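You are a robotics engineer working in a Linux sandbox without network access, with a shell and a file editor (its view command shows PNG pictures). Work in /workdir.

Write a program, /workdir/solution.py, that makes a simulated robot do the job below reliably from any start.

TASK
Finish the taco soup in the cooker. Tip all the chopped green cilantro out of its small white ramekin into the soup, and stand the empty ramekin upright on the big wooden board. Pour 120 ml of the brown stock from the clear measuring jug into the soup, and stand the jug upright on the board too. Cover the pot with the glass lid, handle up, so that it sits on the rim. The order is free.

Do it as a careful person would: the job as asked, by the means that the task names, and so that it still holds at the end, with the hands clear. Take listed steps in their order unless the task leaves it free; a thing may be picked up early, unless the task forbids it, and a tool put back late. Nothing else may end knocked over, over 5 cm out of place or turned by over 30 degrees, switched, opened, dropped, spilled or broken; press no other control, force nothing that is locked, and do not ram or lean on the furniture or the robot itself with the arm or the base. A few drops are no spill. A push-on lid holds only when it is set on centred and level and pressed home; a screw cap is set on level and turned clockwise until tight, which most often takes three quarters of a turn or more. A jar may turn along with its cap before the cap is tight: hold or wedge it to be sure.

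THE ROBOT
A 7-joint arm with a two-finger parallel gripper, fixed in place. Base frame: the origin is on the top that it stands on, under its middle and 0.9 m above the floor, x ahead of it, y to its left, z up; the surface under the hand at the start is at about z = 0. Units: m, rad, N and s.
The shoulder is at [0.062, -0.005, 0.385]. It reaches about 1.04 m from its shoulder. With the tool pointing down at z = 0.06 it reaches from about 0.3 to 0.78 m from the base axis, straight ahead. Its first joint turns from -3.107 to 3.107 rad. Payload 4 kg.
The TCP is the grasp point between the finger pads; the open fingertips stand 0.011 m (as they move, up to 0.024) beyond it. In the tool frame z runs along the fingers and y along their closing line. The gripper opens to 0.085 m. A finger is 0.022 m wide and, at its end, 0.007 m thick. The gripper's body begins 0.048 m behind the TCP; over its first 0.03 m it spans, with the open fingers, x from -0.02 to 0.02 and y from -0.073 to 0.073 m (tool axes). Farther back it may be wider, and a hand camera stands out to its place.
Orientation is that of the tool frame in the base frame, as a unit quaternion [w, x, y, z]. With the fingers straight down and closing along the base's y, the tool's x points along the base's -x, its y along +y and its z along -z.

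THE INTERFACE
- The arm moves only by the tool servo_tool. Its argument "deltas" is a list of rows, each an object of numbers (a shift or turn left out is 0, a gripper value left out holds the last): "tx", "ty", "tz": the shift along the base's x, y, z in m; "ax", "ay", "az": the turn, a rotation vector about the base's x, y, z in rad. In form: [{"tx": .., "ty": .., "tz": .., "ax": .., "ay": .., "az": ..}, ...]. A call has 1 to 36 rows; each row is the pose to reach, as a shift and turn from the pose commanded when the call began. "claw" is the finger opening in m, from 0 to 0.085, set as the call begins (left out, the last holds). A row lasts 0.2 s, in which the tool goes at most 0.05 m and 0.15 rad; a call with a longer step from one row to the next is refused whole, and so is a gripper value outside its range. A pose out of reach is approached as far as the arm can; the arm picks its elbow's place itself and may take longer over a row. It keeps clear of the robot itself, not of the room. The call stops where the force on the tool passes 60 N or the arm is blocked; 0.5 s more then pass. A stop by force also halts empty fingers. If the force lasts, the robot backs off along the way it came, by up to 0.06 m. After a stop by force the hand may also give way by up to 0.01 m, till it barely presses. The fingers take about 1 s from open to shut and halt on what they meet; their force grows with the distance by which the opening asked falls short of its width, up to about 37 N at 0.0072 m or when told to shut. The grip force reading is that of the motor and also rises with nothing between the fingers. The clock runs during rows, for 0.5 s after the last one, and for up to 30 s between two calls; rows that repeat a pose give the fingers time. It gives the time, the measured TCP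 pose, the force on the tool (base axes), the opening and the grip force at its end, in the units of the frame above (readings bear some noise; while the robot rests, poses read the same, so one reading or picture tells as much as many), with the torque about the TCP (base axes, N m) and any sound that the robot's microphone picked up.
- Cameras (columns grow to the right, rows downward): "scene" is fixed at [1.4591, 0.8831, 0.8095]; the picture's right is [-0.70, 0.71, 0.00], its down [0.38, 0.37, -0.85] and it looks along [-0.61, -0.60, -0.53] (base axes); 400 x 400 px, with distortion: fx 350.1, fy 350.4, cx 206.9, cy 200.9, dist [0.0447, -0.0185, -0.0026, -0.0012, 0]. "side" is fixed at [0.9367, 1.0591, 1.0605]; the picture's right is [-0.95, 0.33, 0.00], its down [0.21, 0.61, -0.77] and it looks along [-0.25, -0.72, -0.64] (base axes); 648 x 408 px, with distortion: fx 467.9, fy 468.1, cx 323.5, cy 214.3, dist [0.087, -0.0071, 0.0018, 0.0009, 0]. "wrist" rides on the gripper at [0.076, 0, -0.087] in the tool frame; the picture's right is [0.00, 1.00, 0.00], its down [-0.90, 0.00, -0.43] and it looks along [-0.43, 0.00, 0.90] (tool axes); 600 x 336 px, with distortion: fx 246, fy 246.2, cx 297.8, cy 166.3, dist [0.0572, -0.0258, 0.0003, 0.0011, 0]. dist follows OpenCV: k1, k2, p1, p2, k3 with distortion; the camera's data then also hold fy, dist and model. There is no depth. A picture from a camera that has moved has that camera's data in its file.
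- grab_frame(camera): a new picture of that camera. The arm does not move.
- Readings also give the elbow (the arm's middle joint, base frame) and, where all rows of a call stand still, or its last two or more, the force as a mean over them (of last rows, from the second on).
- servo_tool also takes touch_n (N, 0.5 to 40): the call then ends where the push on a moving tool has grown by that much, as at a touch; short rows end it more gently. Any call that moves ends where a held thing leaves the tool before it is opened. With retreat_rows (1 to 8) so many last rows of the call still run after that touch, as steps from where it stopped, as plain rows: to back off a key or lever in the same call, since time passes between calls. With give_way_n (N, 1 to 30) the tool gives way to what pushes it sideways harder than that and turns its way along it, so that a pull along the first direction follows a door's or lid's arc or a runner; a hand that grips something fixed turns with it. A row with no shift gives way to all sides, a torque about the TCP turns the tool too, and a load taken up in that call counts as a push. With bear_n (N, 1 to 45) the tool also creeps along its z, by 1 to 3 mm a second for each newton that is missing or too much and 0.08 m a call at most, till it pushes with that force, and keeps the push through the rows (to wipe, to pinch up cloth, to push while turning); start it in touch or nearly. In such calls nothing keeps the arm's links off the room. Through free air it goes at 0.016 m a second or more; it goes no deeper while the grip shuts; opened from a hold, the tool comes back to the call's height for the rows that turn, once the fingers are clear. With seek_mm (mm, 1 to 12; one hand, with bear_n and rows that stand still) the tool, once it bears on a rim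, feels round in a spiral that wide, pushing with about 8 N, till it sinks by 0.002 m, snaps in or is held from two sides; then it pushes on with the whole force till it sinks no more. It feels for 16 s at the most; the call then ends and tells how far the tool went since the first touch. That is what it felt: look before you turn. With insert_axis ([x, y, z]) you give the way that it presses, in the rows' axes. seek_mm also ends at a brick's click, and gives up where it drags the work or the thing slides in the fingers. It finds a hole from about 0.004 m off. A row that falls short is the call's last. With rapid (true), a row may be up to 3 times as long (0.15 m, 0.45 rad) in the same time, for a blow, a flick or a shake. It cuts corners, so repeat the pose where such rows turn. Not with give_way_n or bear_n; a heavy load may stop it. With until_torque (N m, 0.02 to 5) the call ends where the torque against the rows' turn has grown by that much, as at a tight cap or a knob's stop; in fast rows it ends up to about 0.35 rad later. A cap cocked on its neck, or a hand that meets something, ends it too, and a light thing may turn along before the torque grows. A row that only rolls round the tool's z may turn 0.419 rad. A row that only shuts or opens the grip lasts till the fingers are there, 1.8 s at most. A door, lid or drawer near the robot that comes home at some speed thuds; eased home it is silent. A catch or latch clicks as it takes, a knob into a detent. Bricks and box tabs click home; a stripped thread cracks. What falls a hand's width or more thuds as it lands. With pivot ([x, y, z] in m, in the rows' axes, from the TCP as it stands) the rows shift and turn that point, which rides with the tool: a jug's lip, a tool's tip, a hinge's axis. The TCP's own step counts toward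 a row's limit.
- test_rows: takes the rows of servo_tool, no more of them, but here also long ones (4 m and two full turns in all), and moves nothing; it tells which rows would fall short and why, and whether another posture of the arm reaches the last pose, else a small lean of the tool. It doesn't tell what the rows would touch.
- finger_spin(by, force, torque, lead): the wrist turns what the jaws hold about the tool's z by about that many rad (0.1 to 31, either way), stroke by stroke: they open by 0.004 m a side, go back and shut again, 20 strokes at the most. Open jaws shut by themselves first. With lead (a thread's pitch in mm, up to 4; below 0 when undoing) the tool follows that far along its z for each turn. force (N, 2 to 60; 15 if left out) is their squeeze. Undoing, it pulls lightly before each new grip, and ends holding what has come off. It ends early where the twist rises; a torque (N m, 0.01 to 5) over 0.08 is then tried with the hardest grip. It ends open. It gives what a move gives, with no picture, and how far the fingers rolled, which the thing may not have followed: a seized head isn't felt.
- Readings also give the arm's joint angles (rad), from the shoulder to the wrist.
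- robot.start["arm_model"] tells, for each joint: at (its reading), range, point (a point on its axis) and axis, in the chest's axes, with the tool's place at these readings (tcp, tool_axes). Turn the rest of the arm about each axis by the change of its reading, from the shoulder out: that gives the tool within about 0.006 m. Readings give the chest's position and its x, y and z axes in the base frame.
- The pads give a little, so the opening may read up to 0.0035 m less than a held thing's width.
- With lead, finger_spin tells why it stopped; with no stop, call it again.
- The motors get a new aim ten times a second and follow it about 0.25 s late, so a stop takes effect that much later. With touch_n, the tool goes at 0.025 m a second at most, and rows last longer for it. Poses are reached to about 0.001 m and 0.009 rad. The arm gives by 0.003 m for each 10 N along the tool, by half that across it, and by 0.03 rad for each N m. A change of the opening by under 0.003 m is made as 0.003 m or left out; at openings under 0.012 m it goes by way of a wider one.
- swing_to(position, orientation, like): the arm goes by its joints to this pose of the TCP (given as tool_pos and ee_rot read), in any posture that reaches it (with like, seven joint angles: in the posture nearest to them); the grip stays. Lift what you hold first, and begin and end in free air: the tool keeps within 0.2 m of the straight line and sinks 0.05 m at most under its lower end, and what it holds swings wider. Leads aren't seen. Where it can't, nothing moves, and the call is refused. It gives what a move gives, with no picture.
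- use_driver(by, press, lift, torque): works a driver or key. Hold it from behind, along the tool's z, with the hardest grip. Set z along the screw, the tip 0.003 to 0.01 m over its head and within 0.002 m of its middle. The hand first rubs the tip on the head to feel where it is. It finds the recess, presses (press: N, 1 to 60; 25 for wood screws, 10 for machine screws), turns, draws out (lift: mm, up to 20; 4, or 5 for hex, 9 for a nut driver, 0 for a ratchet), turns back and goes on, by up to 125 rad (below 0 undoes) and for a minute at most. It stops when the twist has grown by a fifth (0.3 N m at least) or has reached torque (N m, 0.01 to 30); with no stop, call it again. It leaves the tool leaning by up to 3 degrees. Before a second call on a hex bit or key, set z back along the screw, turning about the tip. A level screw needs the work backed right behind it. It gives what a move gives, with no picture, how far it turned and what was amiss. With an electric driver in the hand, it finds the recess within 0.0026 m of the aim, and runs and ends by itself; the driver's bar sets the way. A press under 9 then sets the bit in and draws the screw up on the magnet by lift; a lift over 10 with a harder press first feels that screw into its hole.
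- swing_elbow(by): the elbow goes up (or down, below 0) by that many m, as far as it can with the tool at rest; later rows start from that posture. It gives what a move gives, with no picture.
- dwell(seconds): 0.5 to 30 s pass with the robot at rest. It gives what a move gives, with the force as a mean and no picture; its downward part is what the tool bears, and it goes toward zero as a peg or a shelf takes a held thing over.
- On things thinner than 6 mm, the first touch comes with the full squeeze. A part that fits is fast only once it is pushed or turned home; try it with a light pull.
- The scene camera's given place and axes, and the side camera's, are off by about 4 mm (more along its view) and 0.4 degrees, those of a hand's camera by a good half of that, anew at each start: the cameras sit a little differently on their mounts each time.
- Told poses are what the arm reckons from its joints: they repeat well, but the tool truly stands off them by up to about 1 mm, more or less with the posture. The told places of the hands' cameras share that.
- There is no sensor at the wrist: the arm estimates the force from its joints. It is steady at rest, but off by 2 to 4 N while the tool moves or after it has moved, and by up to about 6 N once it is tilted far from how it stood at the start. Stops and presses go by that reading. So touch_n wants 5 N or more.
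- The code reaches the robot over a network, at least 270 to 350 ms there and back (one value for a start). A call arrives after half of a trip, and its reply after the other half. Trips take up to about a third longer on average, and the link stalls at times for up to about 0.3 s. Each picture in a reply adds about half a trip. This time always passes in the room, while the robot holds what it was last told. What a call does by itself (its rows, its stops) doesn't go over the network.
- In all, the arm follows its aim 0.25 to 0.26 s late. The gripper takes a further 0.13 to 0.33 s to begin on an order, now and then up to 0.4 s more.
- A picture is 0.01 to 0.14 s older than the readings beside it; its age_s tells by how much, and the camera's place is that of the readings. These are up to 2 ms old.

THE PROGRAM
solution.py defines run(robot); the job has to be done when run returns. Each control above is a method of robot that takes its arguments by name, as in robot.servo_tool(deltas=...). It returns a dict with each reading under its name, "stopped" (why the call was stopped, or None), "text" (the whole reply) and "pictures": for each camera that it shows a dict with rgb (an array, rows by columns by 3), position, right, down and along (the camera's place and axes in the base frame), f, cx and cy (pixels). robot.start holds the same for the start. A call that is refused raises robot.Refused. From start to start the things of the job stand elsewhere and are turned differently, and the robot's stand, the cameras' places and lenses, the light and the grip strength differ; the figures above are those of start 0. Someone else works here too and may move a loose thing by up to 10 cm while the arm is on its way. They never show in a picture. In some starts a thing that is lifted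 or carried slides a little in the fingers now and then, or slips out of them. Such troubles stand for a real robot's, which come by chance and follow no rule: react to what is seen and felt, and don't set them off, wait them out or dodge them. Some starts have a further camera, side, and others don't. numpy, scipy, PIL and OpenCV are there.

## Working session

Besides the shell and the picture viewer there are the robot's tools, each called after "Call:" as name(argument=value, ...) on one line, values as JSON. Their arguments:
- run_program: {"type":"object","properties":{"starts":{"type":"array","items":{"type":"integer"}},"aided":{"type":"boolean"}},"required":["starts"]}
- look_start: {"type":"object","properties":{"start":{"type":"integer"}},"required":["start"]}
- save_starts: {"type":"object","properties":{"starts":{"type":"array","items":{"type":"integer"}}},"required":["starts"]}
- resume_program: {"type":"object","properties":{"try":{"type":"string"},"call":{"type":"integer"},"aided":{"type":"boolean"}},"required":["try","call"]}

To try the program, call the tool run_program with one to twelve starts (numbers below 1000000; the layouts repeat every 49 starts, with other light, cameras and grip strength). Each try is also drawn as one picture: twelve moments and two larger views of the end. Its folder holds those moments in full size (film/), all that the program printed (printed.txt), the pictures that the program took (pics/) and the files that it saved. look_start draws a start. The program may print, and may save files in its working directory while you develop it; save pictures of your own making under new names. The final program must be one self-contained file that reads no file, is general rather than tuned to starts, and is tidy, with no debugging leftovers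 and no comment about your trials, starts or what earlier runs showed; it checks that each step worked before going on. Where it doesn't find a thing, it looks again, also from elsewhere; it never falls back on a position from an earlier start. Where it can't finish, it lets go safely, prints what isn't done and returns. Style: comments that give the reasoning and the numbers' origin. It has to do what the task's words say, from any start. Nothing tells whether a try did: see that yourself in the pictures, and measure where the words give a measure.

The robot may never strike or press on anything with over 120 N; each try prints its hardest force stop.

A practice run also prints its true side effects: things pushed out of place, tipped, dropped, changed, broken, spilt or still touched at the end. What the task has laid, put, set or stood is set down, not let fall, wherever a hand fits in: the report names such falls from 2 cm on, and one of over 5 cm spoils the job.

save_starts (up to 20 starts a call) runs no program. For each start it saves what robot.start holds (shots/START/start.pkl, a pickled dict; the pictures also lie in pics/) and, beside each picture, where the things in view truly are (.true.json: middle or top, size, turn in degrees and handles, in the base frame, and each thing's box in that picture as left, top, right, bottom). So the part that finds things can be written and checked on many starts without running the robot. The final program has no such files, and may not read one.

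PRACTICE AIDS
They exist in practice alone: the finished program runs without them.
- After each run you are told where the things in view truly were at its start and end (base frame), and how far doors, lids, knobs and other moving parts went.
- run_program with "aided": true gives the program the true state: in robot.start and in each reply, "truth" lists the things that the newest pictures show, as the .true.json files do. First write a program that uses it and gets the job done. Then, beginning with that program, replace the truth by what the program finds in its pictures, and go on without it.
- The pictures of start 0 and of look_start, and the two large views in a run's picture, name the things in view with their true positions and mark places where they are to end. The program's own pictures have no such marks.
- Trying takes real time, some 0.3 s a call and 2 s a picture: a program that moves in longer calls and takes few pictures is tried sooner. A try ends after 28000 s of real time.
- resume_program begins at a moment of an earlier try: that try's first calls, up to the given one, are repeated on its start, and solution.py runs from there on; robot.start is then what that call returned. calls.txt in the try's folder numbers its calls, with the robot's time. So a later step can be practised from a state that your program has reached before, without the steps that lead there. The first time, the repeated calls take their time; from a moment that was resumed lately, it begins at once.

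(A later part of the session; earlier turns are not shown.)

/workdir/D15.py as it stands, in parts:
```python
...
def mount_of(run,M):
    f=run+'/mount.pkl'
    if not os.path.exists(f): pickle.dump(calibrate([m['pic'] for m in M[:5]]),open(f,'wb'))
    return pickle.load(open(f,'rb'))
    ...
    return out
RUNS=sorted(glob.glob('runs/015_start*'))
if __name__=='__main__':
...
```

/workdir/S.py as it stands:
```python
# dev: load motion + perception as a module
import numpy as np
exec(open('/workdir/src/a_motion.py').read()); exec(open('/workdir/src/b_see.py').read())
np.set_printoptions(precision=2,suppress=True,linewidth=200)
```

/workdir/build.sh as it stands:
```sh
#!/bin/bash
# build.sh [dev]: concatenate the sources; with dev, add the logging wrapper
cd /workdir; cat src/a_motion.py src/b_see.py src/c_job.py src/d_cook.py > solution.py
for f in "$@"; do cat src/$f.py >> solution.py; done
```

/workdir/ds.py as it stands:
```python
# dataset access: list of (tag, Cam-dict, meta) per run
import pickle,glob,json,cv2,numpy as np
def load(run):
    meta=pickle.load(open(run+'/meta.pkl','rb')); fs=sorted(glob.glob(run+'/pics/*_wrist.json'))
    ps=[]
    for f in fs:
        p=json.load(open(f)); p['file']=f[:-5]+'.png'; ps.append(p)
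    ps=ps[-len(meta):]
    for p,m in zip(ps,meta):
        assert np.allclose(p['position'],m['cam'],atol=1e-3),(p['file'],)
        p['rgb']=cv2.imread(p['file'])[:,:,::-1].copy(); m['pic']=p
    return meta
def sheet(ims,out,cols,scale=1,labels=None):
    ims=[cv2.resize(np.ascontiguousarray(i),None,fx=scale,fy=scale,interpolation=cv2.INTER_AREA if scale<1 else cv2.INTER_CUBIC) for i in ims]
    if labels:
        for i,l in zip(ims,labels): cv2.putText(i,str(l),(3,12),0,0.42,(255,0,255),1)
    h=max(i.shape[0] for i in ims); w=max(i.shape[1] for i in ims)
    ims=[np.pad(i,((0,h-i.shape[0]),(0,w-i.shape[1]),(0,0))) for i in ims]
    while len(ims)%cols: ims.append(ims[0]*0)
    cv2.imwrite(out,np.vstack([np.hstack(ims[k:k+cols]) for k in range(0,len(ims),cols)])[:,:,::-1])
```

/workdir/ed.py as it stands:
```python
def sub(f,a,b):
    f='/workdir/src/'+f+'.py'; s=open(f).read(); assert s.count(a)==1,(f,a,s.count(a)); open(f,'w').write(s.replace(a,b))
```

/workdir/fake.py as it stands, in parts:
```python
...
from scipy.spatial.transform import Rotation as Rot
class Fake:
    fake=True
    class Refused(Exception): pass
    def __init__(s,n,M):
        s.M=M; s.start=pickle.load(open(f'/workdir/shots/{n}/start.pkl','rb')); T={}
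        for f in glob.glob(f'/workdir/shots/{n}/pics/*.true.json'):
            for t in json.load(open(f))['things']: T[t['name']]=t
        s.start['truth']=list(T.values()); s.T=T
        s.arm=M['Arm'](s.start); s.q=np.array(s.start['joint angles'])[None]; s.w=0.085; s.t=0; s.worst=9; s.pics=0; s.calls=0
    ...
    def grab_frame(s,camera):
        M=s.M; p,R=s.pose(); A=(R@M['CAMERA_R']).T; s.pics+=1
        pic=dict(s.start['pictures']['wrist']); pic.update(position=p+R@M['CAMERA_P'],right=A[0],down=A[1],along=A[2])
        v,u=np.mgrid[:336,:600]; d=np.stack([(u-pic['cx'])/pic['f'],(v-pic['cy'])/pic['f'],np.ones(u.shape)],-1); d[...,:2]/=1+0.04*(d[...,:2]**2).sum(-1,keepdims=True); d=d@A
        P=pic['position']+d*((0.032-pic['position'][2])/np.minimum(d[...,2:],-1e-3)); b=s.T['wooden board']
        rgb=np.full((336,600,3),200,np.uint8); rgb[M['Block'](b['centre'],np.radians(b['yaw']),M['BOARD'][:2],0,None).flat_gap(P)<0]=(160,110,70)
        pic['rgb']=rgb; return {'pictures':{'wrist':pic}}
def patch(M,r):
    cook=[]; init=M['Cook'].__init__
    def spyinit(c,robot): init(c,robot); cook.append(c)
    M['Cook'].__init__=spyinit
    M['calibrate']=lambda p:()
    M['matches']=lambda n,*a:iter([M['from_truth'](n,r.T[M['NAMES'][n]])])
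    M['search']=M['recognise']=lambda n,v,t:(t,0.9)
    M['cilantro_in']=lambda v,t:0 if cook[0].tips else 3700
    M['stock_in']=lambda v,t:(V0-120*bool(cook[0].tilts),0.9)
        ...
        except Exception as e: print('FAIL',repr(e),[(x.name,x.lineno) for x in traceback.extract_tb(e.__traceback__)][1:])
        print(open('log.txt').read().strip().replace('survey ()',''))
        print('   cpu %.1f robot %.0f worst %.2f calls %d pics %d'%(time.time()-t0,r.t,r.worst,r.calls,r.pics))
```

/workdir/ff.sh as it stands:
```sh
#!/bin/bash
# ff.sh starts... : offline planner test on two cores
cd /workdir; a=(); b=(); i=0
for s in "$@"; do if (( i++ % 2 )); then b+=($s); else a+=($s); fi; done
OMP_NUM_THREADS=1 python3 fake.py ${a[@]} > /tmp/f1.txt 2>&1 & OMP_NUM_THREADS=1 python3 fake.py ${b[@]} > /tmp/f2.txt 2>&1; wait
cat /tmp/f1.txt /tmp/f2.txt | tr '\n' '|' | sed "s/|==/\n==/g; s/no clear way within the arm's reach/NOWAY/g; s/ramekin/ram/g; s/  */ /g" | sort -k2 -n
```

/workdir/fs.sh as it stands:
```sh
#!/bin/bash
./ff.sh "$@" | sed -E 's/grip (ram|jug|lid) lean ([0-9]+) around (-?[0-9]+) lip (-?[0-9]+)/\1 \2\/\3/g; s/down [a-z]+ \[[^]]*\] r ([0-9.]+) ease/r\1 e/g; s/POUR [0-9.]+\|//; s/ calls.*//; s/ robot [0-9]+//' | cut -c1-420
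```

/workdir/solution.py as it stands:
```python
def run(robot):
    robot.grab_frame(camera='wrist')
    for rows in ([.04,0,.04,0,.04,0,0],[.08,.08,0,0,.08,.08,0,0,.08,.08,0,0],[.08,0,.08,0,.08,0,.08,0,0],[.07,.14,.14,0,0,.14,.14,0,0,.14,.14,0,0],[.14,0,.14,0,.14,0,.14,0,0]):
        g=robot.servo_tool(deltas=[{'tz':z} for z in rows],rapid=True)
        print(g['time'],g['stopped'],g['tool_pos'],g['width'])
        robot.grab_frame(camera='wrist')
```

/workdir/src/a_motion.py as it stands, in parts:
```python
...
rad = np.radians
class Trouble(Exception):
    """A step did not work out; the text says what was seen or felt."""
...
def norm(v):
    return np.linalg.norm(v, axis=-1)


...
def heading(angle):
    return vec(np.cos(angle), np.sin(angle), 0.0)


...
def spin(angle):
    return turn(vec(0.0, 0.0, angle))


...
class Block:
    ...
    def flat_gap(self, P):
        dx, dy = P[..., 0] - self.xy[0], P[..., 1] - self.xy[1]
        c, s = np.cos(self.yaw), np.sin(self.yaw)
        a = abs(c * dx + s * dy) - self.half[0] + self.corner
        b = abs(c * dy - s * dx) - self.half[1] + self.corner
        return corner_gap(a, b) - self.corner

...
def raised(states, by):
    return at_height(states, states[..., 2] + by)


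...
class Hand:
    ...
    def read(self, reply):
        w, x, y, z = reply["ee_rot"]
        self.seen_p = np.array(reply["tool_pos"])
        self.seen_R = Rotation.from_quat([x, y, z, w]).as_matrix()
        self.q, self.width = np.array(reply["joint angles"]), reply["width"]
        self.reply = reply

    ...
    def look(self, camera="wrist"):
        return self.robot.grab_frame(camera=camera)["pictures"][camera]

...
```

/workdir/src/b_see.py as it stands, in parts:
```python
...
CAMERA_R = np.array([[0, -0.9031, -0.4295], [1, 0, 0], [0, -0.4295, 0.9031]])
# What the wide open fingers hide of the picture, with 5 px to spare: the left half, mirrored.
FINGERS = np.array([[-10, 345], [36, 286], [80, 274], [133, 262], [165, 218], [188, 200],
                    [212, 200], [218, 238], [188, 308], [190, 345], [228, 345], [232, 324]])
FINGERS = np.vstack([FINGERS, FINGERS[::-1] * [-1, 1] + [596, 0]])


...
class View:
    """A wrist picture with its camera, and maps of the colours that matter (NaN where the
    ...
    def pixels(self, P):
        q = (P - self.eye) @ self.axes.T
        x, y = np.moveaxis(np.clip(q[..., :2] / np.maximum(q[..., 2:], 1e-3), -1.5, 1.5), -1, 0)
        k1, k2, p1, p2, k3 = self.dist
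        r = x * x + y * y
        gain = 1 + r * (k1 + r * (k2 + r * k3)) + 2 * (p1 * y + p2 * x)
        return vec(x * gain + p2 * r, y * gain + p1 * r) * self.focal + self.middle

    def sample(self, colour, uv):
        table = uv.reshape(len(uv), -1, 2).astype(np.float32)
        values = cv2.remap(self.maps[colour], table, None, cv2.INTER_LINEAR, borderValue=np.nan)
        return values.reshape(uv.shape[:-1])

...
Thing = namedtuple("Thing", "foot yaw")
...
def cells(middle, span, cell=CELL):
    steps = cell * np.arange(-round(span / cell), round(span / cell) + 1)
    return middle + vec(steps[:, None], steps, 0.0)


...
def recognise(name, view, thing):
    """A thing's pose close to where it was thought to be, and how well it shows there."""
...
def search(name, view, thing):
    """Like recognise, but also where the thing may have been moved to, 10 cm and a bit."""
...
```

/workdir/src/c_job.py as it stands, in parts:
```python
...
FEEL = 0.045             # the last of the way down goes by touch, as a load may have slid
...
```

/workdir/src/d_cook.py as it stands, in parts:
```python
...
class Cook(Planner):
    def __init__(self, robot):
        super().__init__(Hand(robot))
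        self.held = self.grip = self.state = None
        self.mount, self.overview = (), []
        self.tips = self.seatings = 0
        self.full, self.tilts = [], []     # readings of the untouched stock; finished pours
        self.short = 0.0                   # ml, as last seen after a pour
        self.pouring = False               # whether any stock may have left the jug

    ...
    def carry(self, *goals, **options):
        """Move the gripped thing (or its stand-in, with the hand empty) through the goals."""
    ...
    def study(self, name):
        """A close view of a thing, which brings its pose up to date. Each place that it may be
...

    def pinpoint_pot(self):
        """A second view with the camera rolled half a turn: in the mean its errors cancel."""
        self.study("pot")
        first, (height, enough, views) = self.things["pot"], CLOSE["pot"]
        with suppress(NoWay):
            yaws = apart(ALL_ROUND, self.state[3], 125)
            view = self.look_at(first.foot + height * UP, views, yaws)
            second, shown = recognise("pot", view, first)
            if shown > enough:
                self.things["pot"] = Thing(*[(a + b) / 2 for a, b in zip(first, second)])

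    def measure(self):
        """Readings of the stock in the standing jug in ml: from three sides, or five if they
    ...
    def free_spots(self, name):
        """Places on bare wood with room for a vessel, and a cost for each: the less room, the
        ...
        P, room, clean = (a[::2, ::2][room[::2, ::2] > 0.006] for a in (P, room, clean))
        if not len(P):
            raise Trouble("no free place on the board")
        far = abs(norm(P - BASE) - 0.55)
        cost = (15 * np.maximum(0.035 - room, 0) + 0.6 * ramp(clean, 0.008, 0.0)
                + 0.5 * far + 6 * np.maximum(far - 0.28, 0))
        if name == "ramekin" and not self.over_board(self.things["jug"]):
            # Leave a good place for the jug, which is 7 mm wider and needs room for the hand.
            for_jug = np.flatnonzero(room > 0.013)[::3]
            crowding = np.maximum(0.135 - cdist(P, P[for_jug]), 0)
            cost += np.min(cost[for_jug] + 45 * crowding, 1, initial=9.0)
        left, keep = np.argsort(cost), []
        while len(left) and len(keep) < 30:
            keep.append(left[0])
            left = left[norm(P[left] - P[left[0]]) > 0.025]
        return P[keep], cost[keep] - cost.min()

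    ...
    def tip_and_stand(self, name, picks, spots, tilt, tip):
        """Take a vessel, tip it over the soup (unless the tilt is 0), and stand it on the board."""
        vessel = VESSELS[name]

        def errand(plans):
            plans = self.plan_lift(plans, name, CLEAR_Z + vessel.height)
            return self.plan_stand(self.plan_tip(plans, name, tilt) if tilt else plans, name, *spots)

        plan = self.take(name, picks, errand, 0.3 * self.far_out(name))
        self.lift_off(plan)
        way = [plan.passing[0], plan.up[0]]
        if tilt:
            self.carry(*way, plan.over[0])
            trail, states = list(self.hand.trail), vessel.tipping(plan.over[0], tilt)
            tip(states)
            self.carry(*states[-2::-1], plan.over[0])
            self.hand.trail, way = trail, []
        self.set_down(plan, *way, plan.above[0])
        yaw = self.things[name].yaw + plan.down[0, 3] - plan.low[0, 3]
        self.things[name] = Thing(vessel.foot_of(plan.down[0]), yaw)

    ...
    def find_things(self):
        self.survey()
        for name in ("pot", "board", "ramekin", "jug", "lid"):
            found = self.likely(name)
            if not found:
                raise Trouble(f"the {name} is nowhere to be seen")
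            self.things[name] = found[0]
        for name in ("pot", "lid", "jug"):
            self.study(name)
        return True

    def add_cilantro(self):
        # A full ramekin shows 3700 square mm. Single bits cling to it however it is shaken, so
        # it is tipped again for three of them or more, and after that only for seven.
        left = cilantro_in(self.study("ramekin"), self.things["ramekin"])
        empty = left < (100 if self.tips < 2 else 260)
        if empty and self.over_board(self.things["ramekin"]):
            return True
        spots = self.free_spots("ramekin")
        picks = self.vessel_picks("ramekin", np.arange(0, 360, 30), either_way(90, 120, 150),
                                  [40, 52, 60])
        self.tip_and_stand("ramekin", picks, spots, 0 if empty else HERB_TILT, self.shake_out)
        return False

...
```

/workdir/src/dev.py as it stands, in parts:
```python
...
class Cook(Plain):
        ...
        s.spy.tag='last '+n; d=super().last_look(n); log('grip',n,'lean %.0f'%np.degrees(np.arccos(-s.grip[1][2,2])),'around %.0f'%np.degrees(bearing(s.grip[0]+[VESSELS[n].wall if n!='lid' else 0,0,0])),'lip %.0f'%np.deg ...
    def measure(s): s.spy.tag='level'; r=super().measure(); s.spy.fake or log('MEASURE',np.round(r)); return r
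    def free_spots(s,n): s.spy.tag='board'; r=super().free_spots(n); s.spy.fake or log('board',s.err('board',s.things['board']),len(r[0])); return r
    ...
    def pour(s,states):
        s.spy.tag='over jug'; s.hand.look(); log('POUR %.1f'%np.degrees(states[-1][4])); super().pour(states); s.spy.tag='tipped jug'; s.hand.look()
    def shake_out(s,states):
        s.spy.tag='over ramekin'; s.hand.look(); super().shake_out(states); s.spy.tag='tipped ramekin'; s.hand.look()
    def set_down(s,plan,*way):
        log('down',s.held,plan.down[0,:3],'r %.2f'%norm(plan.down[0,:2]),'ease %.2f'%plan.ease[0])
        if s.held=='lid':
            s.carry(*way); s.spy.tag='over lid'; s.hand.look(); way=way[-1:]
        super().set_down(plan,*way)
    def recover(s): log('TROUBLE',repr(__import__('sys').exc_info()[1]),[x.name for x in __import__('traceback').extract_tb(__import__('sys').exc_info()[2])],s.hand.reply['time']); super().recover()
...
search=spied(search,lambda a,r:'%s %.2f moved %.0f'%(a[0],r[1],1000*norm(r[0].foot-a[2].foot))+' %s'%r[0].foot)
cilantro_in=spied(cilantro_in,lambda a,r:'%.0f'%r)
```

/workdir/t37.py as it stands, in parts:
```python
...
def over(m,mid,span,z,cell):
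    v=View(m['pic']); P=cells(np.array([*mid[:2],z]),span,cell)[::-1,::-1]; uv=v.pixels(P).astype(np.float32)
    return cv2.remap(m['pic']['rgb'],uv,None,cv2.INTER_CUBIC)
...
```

View /workdir/v/a.png

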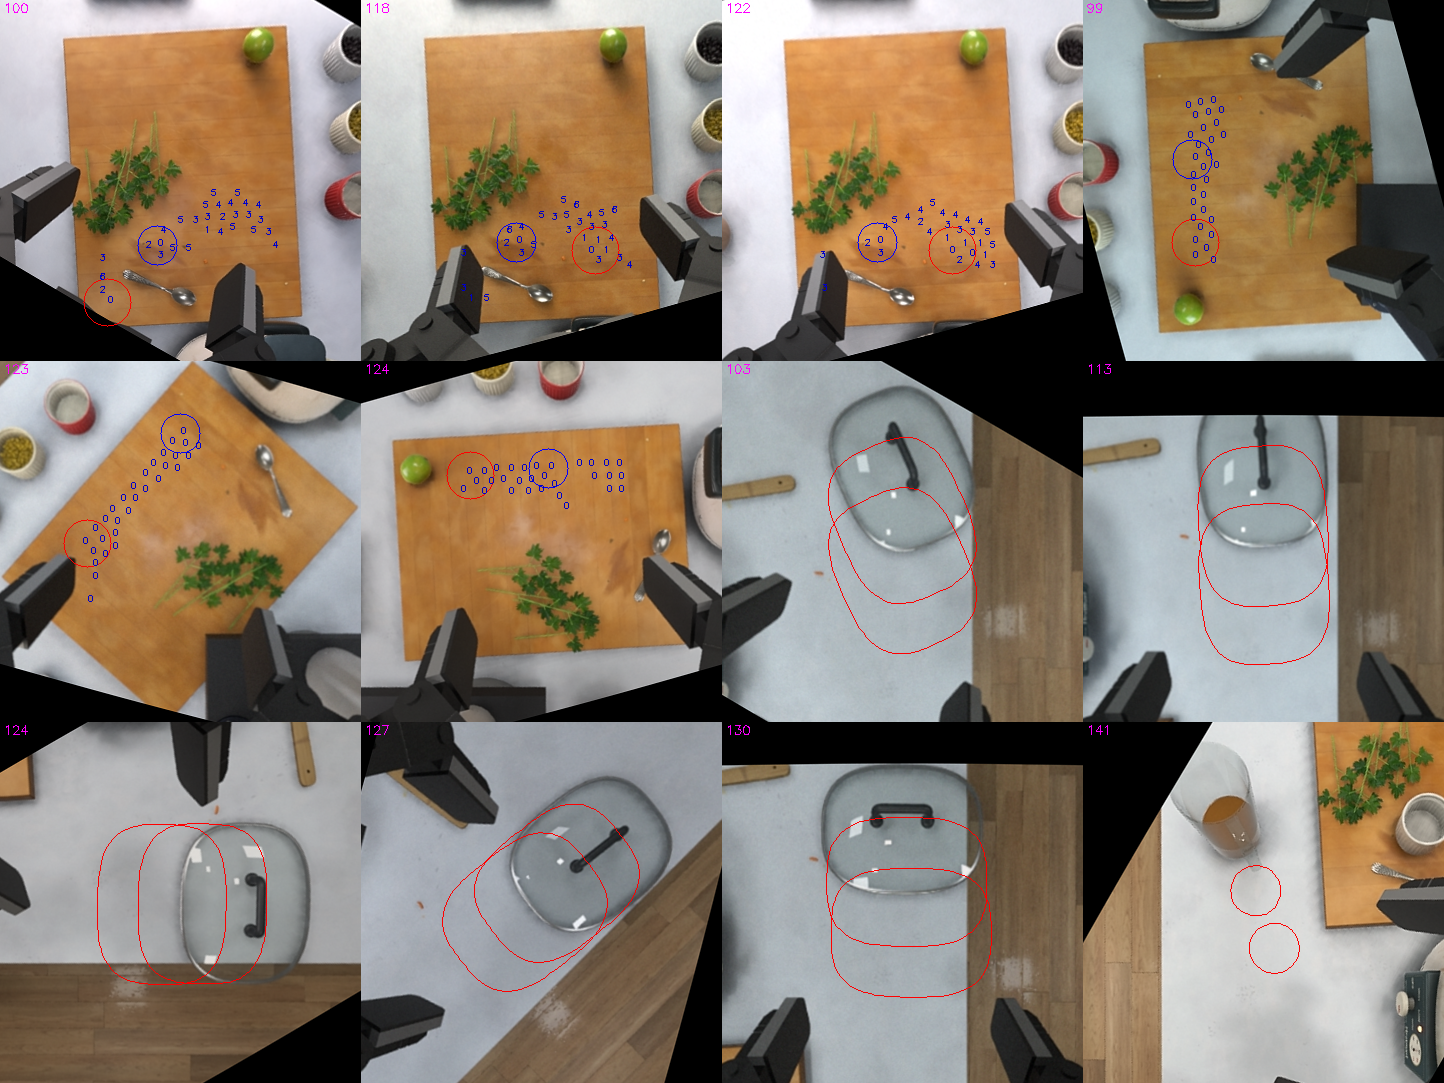

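```bash
cd /workdir && python3 - <<'E'
from ed import sub
sub('d_cook','np.flatnonzero(room > 0.013)[::3]','np.flatnonzero(room > 0.013)[::5]')
import ds,glob
from S import *
from D15 import mount_of
T=[]
for run in sorted(glob.glob('runs/015_start*')):
    M=ds.load(run); m=[m for m in M if m['tag']=='board'][0]; v=View(m['pic'],*mount_of(run,M)); b=m['truth']['board']
    P=np.array([*b['centre'][:2],.032])+cells(0.0,.3,.001)@spin(rad(b['yaw'])).T; uv=v.pixels(P).astype(np.float32)
    im=cv2.remap(m['pic']['rgb'],uv,None,cv2.INTER_CUBIC).astype(np.float32)/mount_of(run,M)[1]; im*=120/np.median(im[200:400,200:400,1]); im[np.isnan(v.sample('grey',uv))]=np.nan; T.append(im)
tex=np.nan_to_num(np.nanmedian(T,0),nan=128).clip(0,255).astype(np.uint8); cv2.imwrite('v/tex.png',tex[...,::-1])
s=open('fake.py').read()
s=s.replace("flat_gap(P)<0]=(160,110,70)","flat_gap(P)<0]=0\n        L=((P-b['centre'])@M['spin'](np.radians(b['yaw']))*1000+300).astype(np.float32); tex=cv2.remap(TEX,L[...,1],L[...,0],cv2.INTER_LINEAR); rgb=np.where(rgb==0,tex,rgb)").replace("class Fake:","TEX=cv2.imread('/workdir/v/tex.png')[...,::-1].copy()\nclass Fake:")
open('fake.py','w').write(s)
E
./build.sh dev; timeout 570 ./fs.sh $(seq 0 48) > /tmp/all.txt; cut -c1-330 /tmp/all.txt
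```

```text
== 0||ram 52/127|r0.93 e 0.87|DRAW jug|jug 42/-131|jug 30/-178|r0.90 e 0.67|lid 1/-158|r0.57 e 0.92| cpu 14.3 worst 0.36
== 1||ram 60/-159|r0.56 e 1.00|jug 22/178|r0.51 e 1.00|DRAW lid|lid 32/23|lid 20/22|r0.78 e 1.00| cpu 13.3 worst 0.35
== 2||ram 52/127|r0.92 e 1.00|DRAW jug|jug 30/133|jug 13/179|r0.85 e 1.00|lid 10/53|r0.57 e 0.90| cpu 16.0 worst 0.32
== 3||ram 60/-159|r0.59 e 0.78|jug 22/178|r0.60 e 0.94|DRAW lid|lid 44/-8|lid 20/7|r0.78 e 0.97| cpu 15.1 worst 0.26
== 4||ram 52/127|r0.93 e 1.00|jug 22/-178|r0.92 e 0.62|lid 1/38|r0.57 e 0.92| cpu 14.1 worst 0.35
== 5||ram 60/-129|r0.58 e 0.84|jug 22/178|r0.51 e 1.00|DRAW lid|lid 44/-22|lid 10/-8|r0.74 e 0.96| cpu 16.4 worst 0.18
== 6||ram 60/129|r0.92 e 1.00|DRAW jug|jug 30/93|jug 30/-178|r0.90 e 0.68|lid 1/128|r0.57 e 0.92| cpu 17.2 worst 0.36
== 7||ram 60/-129|r0.56 e 0.89|jug 13/179|r0.53 e 0.85|DRAW lid|lid 44/-22|lid 10/-8|r0.71 e 0.96| cpu 15.3 worst 0.27
== 8||ram 60/-159|r0.54 e 0.81|jug 22/178|r0.60 e 0.88|DRAW lid|lid 44/-83|lid 20/-128|r0.78 e 0.97| cpu 15.1 worst 0.28
== 9||ram 52/-157|r0.61 e 0.44|jug 22/178|r0.54 e 1.00|DRAW lid|lid 32/23|lid 20/22|r0.78 e 1.00| cpu 11.9 worst 0.29
== 10||ram 60/-159|r0.55 e 0.97|jug 22/-178|r0.52 e 0.96|DRAW lid|lid 32/-8|lid 20/22|r0.78 e 1.00| cpu 13.9 worst 0.40
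== 11||ram 60/-159|r0.57 e 0.73|jug 22/178|r0.51 e 1.00|DRAW lid|lid 32/-8|lid 20/22|r0.78 e 1.00| cpu 15.5 worst 0.32
== 12||ram 52/127|r0.92 e 1.00|jug 30/-178|r0.90 e 0.74|lid 10/68|r0.57 e 0.94| cpu 12.0 worst 0.36
== 13||ram 52/127|r0.91 e 0.82|DRAW jug|jug 42/111|jug 30/-178|r0.90 e 0.67|lid 1/128|r0.57 e 0.92| cpu 14.7 worst 0.35
== 14||ram 52/-127|r0.58 e 0.66|jug 22/178|r0.51 e 1.00|DRAW lid|lid 32/-98|lid 10/-128|r0.74 e 0.95| cpu 14.7 worst 0.18
== 15||ram 60/-159|r0.57 e 0.91|jug 30/178|r0.55 e 0.99|DRAW lid|lid 44/-8|lid 28/38|r0.82 e 1.00| cpu 17.0 worst 0.26
== 16||ram 52/127|r0.90 e 0.84|DRAW jug|jug 42/59|jug 30/178|r0.92 e 1.00|lid 10/22|r0.57 e 0.96| cpu 13.5 worst 0.38
== 17||ram 52/-157|r0.57 e 0.60|jug 22/178|r0.54 e 1.00|DRAW lid|lid 54/-173|lid 20/-158|r0.78 e 1.00| cpu 12.5 worst 0.38
== 18||ram 60/-129|r0.57 e 0.70|jug 13/179|r0.51 e 1.00|DRAW lid|lid 32/23|lid 10/22|r0.71 e 0.96| cpu 13.2 worst 0.27
== 19||ram 60/129|r0.92 e 0.94|jug 13/179|r0.80 e 1.00|lid 10/-98|r0.57 e 0.75| cpu 11.0 worst 0.32
== 20||ram 52/127|r0.93 e 1.00|jug 22/178|r0.93 e 0.89|lid 1/-98|r0.57 e 0.92| cpu 12.6 worst 0.40
== 21||ram 60/-159|r0.55 e 1.00|jug 22/178|r0.51 e 1.00|lid 20/-173|r0.78 e 1.00| cpu 11.8 worst 0.11
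== 22||ram 52/-157|r0.61 e 0.57|jug 22/178|r0.55 e 0.91|DRAW lid|lid 44/-8|lid 20/7|r0.78 e 0.97| cpu 13.0 worst 0.31
== 23||ram 60/-129|r0.57 e 0.86|jug 13/179|r0.51 e 1.00|DRAW lid|lid 44/-98|lid 10/-83|r0.71 e 0.93| cpu 16.1 worst 0.27
== 24||ram 52/127|r0.92 e 0.94|DRAW jug|jug 42/-139|jug 13/179|r0.80 e 1.00|lid 10/-83|r0.57 e 0.93| cpu 11.1 worst 0.32
== 25||ram 52/-127|r0.54 e 0.93|jug 13/179|r0.58 e 0.81|DRAW lid|lid 44/7|lid 10/-8|r0.71 e 0.96| cpu 14.5 worst 0.29
== 26||ram 60/-159|r0.55 e 0.94|jug 22/178|r0.59 e 0.94|DRAW lid|lid 32/-98|lid 20/-128|r0.78 e 0.97| cpu 12.8 worst 0.24
== 27||ram 60/-159|r0.55 e 1.00|jug 30/178|r0.60 e 0.90|DRAW lid|lid 32/-8|lid 28/38|r0.82 e 0.97| cpu 12.8 worst 0.27
== 28||ram 52/-127|r0.58 e 0.79|jug 22/178|r0.51 e 1.00|DRAW lid|lid 32/-83|lid 10/-83|r0.74 e 0.93| cpu 12.4 worst 0.09
== 29||ram 52/-127|r0.56 e 0.60|jug 5/180|r0.59 e 1.00|DRAW lid|lid 32/-173|lid 10/-158|r0.64 e 0.96| cpu 11.3 worst 0.22
== 30||ram 52/127|r0.92 e 0.83|jug 22/178|r0.84 e 0.90|lid 10/98|r0.57 e 0.93| cpu 9.8 worst 0.32
== 31||ram 60/-159|r0.57 e 0.81|jug 22/178|r0.59 e 1.00|DRAW lid|lid 32/8|lid 20/-8|r0.78 e 1.00| cpu 15.4 worst 0.32
== 32||ram 60/-159|r0.56 e 0.94|jug 30/178|r0.56 e 0.64|DRAW lid|lid 44/98|lid 36/22|r0.86 e 0.72| cpu 12.3 worst 0.14
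== 33||ram 52/127|r0.91 e 0.79|DRAW jug|jug 42/99|jug 13/179|r0.81 e 0.98|lid 10/98|r0.57 e 0.93| cpu 10.9 worst 0.29
== 34||ram 52/-127|r0.56 e 0.78|jug 5/180|r0.58 e 0.96|DRAW lid|lid 20/-22|lid 10/-8|r0.64 e 0.96| cpu 13.0 worst 0.23
== 35||ram 52/127|r0.92 e 0.91|jug 22/178|r0.78 e 0.93|lid 10/38|r0.57 e 0.96| cpu 9.6 worst 0.32
== 36||ram 60/159|r0.55 e 0.77|jug 22/178|r0.53 e 1.00|DRAW lid|lid 20/172|lid 10/-173|r0.74 e 0.96| cpu 14.2 worst 0.18
== 37||ram 52/127|r0.92 e 0.85|jug 22/178|r0.85 e 0.94|lid 1/68|r0.57 e 0.90| cpu 11.4 worst 0.32
== 38||ram 52/157|r0.59 e 0.46|jug 22/178|r0.52 e 1.00|DRAW lid|lid 32/8|lid 10/22|r0.74 e 0.96| cpu 11.5 worst 0.18
== 39||ram 60/-159|r0.54 e 1.00|jug 22/178|r0.53 e 1.00|DRAW lid|lid 32/8|lid 10/8|r0.74 e 0.96| cpu 15.0 worst 0.18
== 40||ram 60/129|r0.92 e 1.00|DRAW jug|jug 42/131|jug 13/179|r0.85 e 1.00|lid 10/-8|r0.57 e 0.96| cpu 12.5 worst 0.32
== 41||ram 52/127|r0.92 e 0.82|DRAW jug|jug 42/-131|jug 30/-178|r0.90 e 0.70|lid 10/98|r0.57 e 0.93| cpu 12.4 worst 0.36
== 42||ram 60/-129|r0.56 e 0.86|jug 13/179|r0.51 e 0.92|DRAW lid|lid 20/-83|lid 10/-112|r0.71 e 0.94| cpu 13.1 worst 0.27
== 43||ram 52/127|r0.91 e 0.89|DRAW jug|jug 42/-119|jug 22/178|r0.94 e 1.00|lid 20/98|r0.57 e 0.93| cpu 12.7 worst 0.12
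== 44||ram 52/-127|r0.58 e 0.63|jug 13/-179|r0.58 e 0.94|DRAW lid|lid 20/-8|lid 10/8|r0.74 e 0.96| cpu 14.2 worst 0.18
== 45||ram 52/127|r0.92 e 0.83|jug 30/178|r0.85 e 1.00|lid 10/22|r0.57 e 0.96| cpu 10.0 worst 0.37
== 46||ram 52/127|r0.93 e 0.86|DRAW jug|jug 42/111|jug 30/-178|r0.90 e 0.67|lid 1/-142|r0.57 e 0.92| cpu 13.7 worst 0.36
== 47||ram 52/-127|r0.60 e 0.82|jug 22/178|r0.57 e 0.77|DRAW lid|lid 20/172|lid 20/172|r0.78 e 1.00| cpu 14.4 worst 0.34
== 48||ram 60/-159|r0.55 e 1.00|jug 30/178|r0.50 e 1.00|DRAW lid|lid 20/128|lid 28/-142|r0.82 e 1.00| cpu 14.7 worst 0.26
```

```bash
cd /workdir && python3 - <<'E'
from ed import sub
sub('a_motion','(3 if length > 1 else 0)','(3 if length > 0.4 else 0)')
sub('d_cook','''        """The lid is lowered slowly all the way: braking it would make the shoulder sag."""
        down = plan.down[0]
        self.carry(*by_way_of, *([] if self.held == "lid" else [raised(down, FEEL)]))
''','''        """Lower gently, the lid by touch all the way: hard braking makes the shoulder sag."""
        down = plan.down[0]
        self.carry(*by_way_of)
        if self.held != "lid":
            self.carry(raised(down, FEEL), speed=0.025)
''')
E
cat > t47.py <<'E'
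import ds,glob
from S import *
from D15 import mount_of
ims=[];lab=[]
for run in sorted(glob.glob('runs/015_start*')):
    M=ds.load(run); ev=[]
    for n in('pot','board','jug','ramekin','lid'):
        C=np.array([m['truth'][n]['centre'] for m in M]); d=norm(np.diff(C[:,:2],axis=0))
        ev+=['%s %.0f %s>%s'%(n,d[i]*1000,M[i]['tag'],M[i+1]['tag']) for i in np.flatnonzero(d>0.008) if not (M[i]['tag'].split()[-1]==n and M[i]['tag']!=n)]
    print(run[14:],ev)
    if run[14:] in('100','103','123','124'):
        for t in('over ramekin','over jug','over lid'):
            m=[m for m in M if m['tag']==t][0]; ims.append(m['pic']['rgb']); lab.append(run[14:]+t)
ds.sheet(ims,'v/a.png',3,.75,lab)
E
python3 t47.py
```

```text
100 []
103 []
113 ['lid 53 way>last lid']
118 []
122 []
123 []
124 ['lid 31 way>last lid']
127 []
130 ['lid 54 lid>last lid']
141 []
98 []
99 []
```

View /workdir/v/a.png

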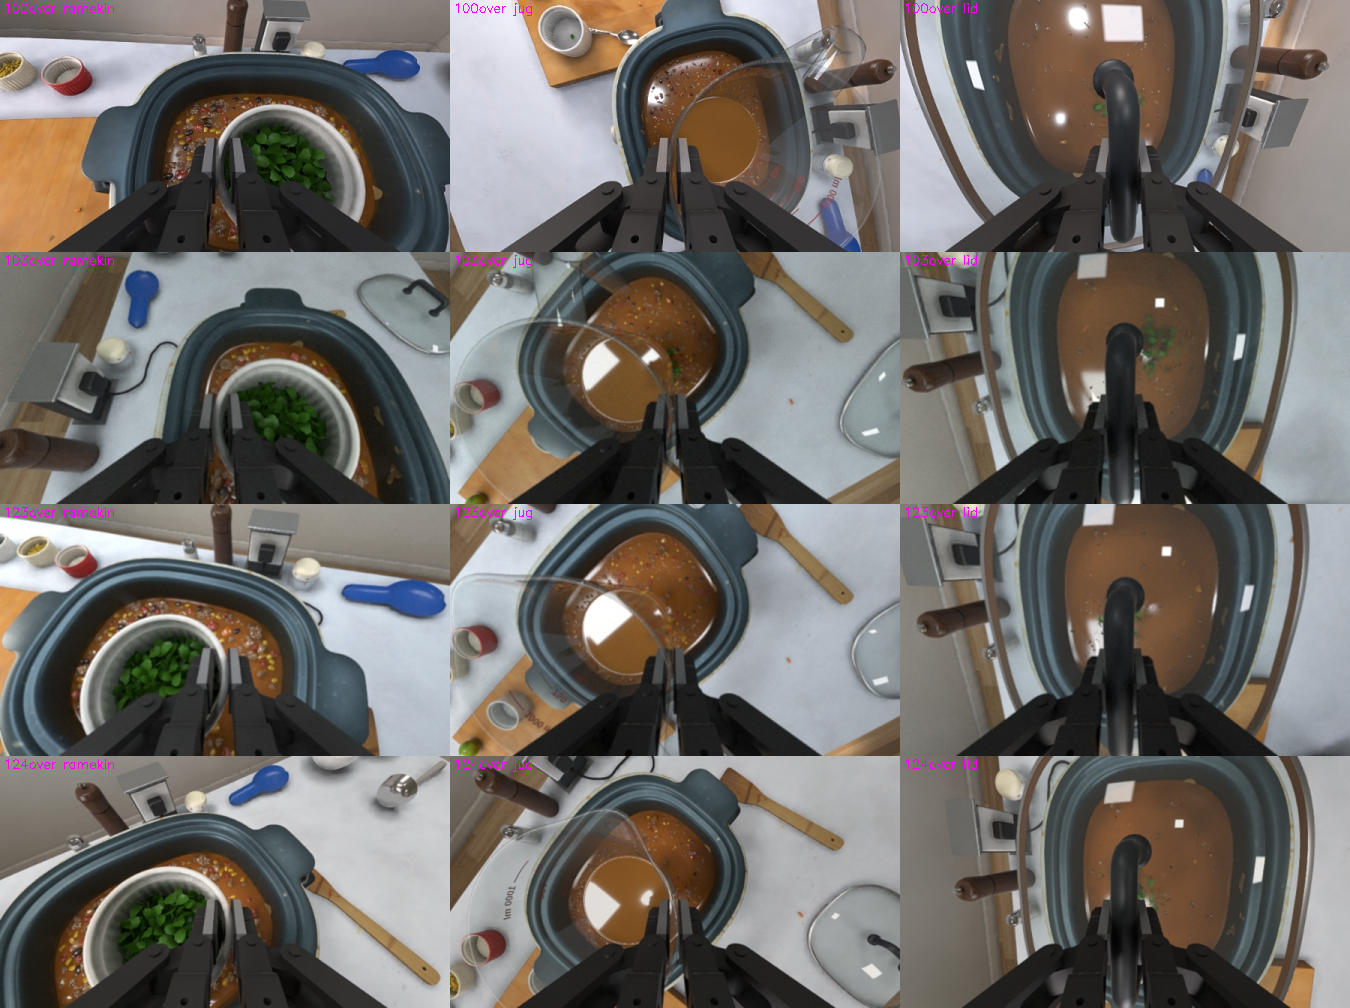

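```bash
cd /workdir && cat > t47.py <<'E'
import ds,glob
from S import *
from D15 import mount_of
SHUT=np.array([[40,345],[130,275],[205,243],[240,232],[256,180]]); SHUT=np.vstack([SHUT,SHUT[::-1]*[-1,1]+[596,0]])
rng=np.random.default_rng(0)
for run in sorted(glob.glob('runs/015_start*')):
    M=ds.load(run); mount=mount_of(run,M); o=run[14:]
    for t in('over ramekin','over jug','over lid'):
        ms=[m for m in M if m['tag']==t]
        if not ms: continue
        m=ms[0]; v=View(m['pic'],*mount,hidden=SHUT); pot=Thing(*m['things']['pot'])
        f,sh=search('pot',v,pot); o+=' | %s %.2f d%.0f'%(t[5:8],sh,1000*norm(f.foot-pot.foot))
        for d in (.03,.06,.1):
            g=Thing(pot.foot+d*heading(rng.uniform(0,7)),pot.yaw); f,sh=search('pot',v,g); _,s0=recognise('pot',v,g); o+=' (%.2f>%.2f e%.0f)'%(s0,sh,1000*norm(f.foot-pot.foot))
    print(o)
E
python3 t47.py
```

```text
100 | ram 0.49 d3 (0.29>0.29 e5) (0.06>0.06 e44) (0.03>0.03 e95) | jug 0.42 d1 (0.13>0.13 e29) (0.06>0.13 e19) (0.05>0.13 e19) | lid 0.32 d1 (0.02>0.02 e37) (0.04>0.04 e47) (0.04>0.04 e121)
103 | ram 0.46 d3 (0.39>0.39 e5) (0.05>0.05 e56) (0.07>0.07 e83) | jug 0.36 d1 (0.24>0.24 e4) (0.09>0.14 e9) (0.03>0.14 e9) | lid 0.29 d0 (0.05>0.05 e41) (0.09>0.09 e41) (0.03>0.03 e112)
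113 | ram 0.42 d2 (0.12>0.12 e16) (0.11>0.11 e54) (0.03>0.03 e89) | jug 0.44 d1 (0.08>0.11 e32) (0.09>0.11 e32) (0.01>0.11 e32) | lid 0.37 d1 (0.06>0.06 e42) (0.05>0.05 e75) (0.03>0.03 e124)
118 | ram 0.47 d1 (0.47>0.47 e1) (0.08>0.08 e54) (0.07>0.07 e101) | jug 0.45 d1 (0.17>0.17 e15) (0.08>0.13 e32) (0.05>0.13 e33) | lid 0.25 d1 (0.03>0.03 e42) (0.03>0.03 e64) (0.02>0.02 e107)
122 | ram 0.44 d3 (0.18>0.18 e16) (0.13>0.13 e53) (0.06>0.06 e97) | jug 0.47 d0 (0.47>0.47 e1) (0.05>0.11 e35) (0.04>0.09 e33) | lid 0.24 d4 (0.02>0.02 e34) (0.08>0.08 e56) (0.09>0.09 e111)
123 | ram 0.45 d1 (0.10>0.10 e36) (0.10>0.10 e72) (0.04>0.04 e112) | jug 0.39 d0 (0.25>0.36 e0) (0.09>0.35 e0) (0.07>0.36 e0) | lid 0.26 d1 (0.19>0.19 e8) (0.05>0.05 e52) (0.02>0.02 e101)
124 | ram 0.41 d1 (0.13>0.13 e18) (0.05>0.05 e60) (0.05>0.05 e114) | jug 0.50 d1 (0.10>0.13 e36) (0.11>0.11 e69) (0.03>0.11 e31) | lid 0.30 d1 (0.07>0.07 e38) (0.11>0.11 e40) (0.06>0.06 e105)
127 | ram 0.36 d3 (0.18>0.18 e16) (0.12>0.12 e57) (0.05>0.05 e85) | jug 0.30 d1 (0.06>0.30 e1) (0.09>0.30 e1) (0.08>0.26 e1) | lid 0.30 d1 (0.06>0.06 e41) (0.08>0.08 e42) (0.03>0.03 e109)
130 | ram 0.42 d2 (0.17>0.17 e17) (0.03>0.03 e48) (0.03>0.03 e116) | jug 0.45 d1 (0.14>0.14 e34) (0.09>0.10 e36) (0.07>0.10 e36) | lid 0.37 d2 (0.18>0.37 e2) (0.09>0.37 e2) (0.04>0.37 e2)
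141 | ram 0.49 d3 (0.18>0.18 e36) (0.09>0.09 e67) (0.09>0.09 e106) | jug 0.38 d2 (0.19>0.19 e12) (0.02>0.08 e33) (0.03>0.11 e39) | lid 0.24 d2 (0.20>0.20 e4) (0.10>0.10 e78) (0.03>0.03 e87)
98 | ram 0.50 d3 (0.23>0.23 e10) (0.09>0.09 e58) (0.11>0.11 e80) | jug 0.44 d2 (0.27>0.27 e4) (0.05>0.13 e35) (0.04>0.13 e36)
99 | ram 0.41 d4 (0.11>0.11 e22) (0.04>0.04 e58) (0.05>0.05 e94) | jug 0.49 d1 (0.15>0.15 e22) (0.10>0.12 e34) (0.03>0.12 e38) | lid 0.30 d3 (0.30>0.30 e3) (0.10>0.10 e47) (0.04>0.06 e34)
```

```bash
cd /workdir && python3 - <<'E'
from ed import sub
sub('b_see','''FINGERS = np.vstack([FINGERS, FINGERS[::-1] * [-1, 1] + [596, 0]])
''','''SHUT_FINGERS = np.array([[40, 345], [130, 275], [205, 243], [240, 232], [256, 180]])
FINGERS, SHUT_FINGERS = (np.vstack([half, half[::-1] * [-1, 1] + [596, 0]])
                         for half in (FINGERS, SHUT_FINGERS))
''')
sub('b_see','# What the wide open fingers hide','# What the open or shut fingers hide')
sub('d_cook','''    def pinpoint_pot(self):''','''    def check_pot(self):
        """With a load over the pot: is its rim where it was? Half of it shows past the load,
        for a score of 0.25 or more. After two alarms, it is this view that is in doubt."""
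        old = self.things["pot"]
        new, shown = recognise("pot", View(self.hand.look(), *self.mount, SHUT_FINGERS), old)
        if (shown < 0.15 or norm(new.foot - old.foot) > 0.012) and self.alarms < 2:
            self.alarms += 1
            raise Trouble("the pot is no longer where it was")

    def pinpoint_pot(self):''')
sub('d_cook','self.tips = self.seatings = 0','self.tips = self.seatings = self.alarms = 0')
sub('d_cook','''            self.carry(*way, plan.over[0])
''','''            self.carry(*way, plan.over[0])
            self.check_pot()
''')
sub('d_cook','''        if self.held != "lid":
            self.carry(raised(down, FEEL), speed=0.025)
''','''        if self.held == "lid":
            self.check_pot()
        else:
            self.carry(raised(down, FEEL), speed=0.025)
''')
sub('d_cook','''        for name in ("pot", "lid", "jug"):
            self.study(name)''','''        for name in ("lid", "jug"):
            self.study(name)''')
sub('d_cook','''        spots = self.free_spots("ramekin")
''','''        self.study("pot")
        spots = self.free_spots("ramekin")
''')
sub('dev','''        if s.held=='lid':
            s.carry(*way); s.spy.tag='over lid'; s.hand.look(); way=way[-1:]
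''','')
sub('dev',"s.spy.tag='over jug'; s.hand.look(); log(","log(")
sub('dev',"s.spy.tag='over ramekin'; s.hand.look(); super()","super()")
sub('dev',"    def measure(s)","    def check_pot(s): s.spy.tag='over '+s.held; super().check_pot()\n    def measure(s)")
sub('dev',"cilantro_in=spied","recognise0=recognise\ndef recognise(n,v,t):\n    r=recognise0(n,v,t)\n    if __import__('sys')._getframe(1).f_code.co_name=='check_pot': log('   check_pot %.2f %.0f'%(r[1],1000*norm(r[0].foot-t.foot)))\n    return r\ncilantro_in=spied")
s=open('fake.py').read().replace("M['calibrate']=lambda p:()","M['calibrate']=lambda p:(np.zeros(3),np.ones(3))").replace(".replace('survey ()','')",".split('\\n',1)[1]"); open('fake.py','w').write(s)
E
./build.sh dev; ./fs.sh 0 15
```

```text
== 0|ram 52/127|r0.93 e 0.87|DRAW jug|jug 42/-131|jug 30/-178|r0.90 e 0.67|lid 1/-158|r0.57 e 0.92| cpu 14.0 worst 0.36
== 15|ram 60/-159|r0.59 e 0.96|jug 30/178|r0.55 e 0.94|DRAW lid|lid 44/-8|lid 28/38|r0.82 e 1.00| cpu 16.1 worst 0.34
```

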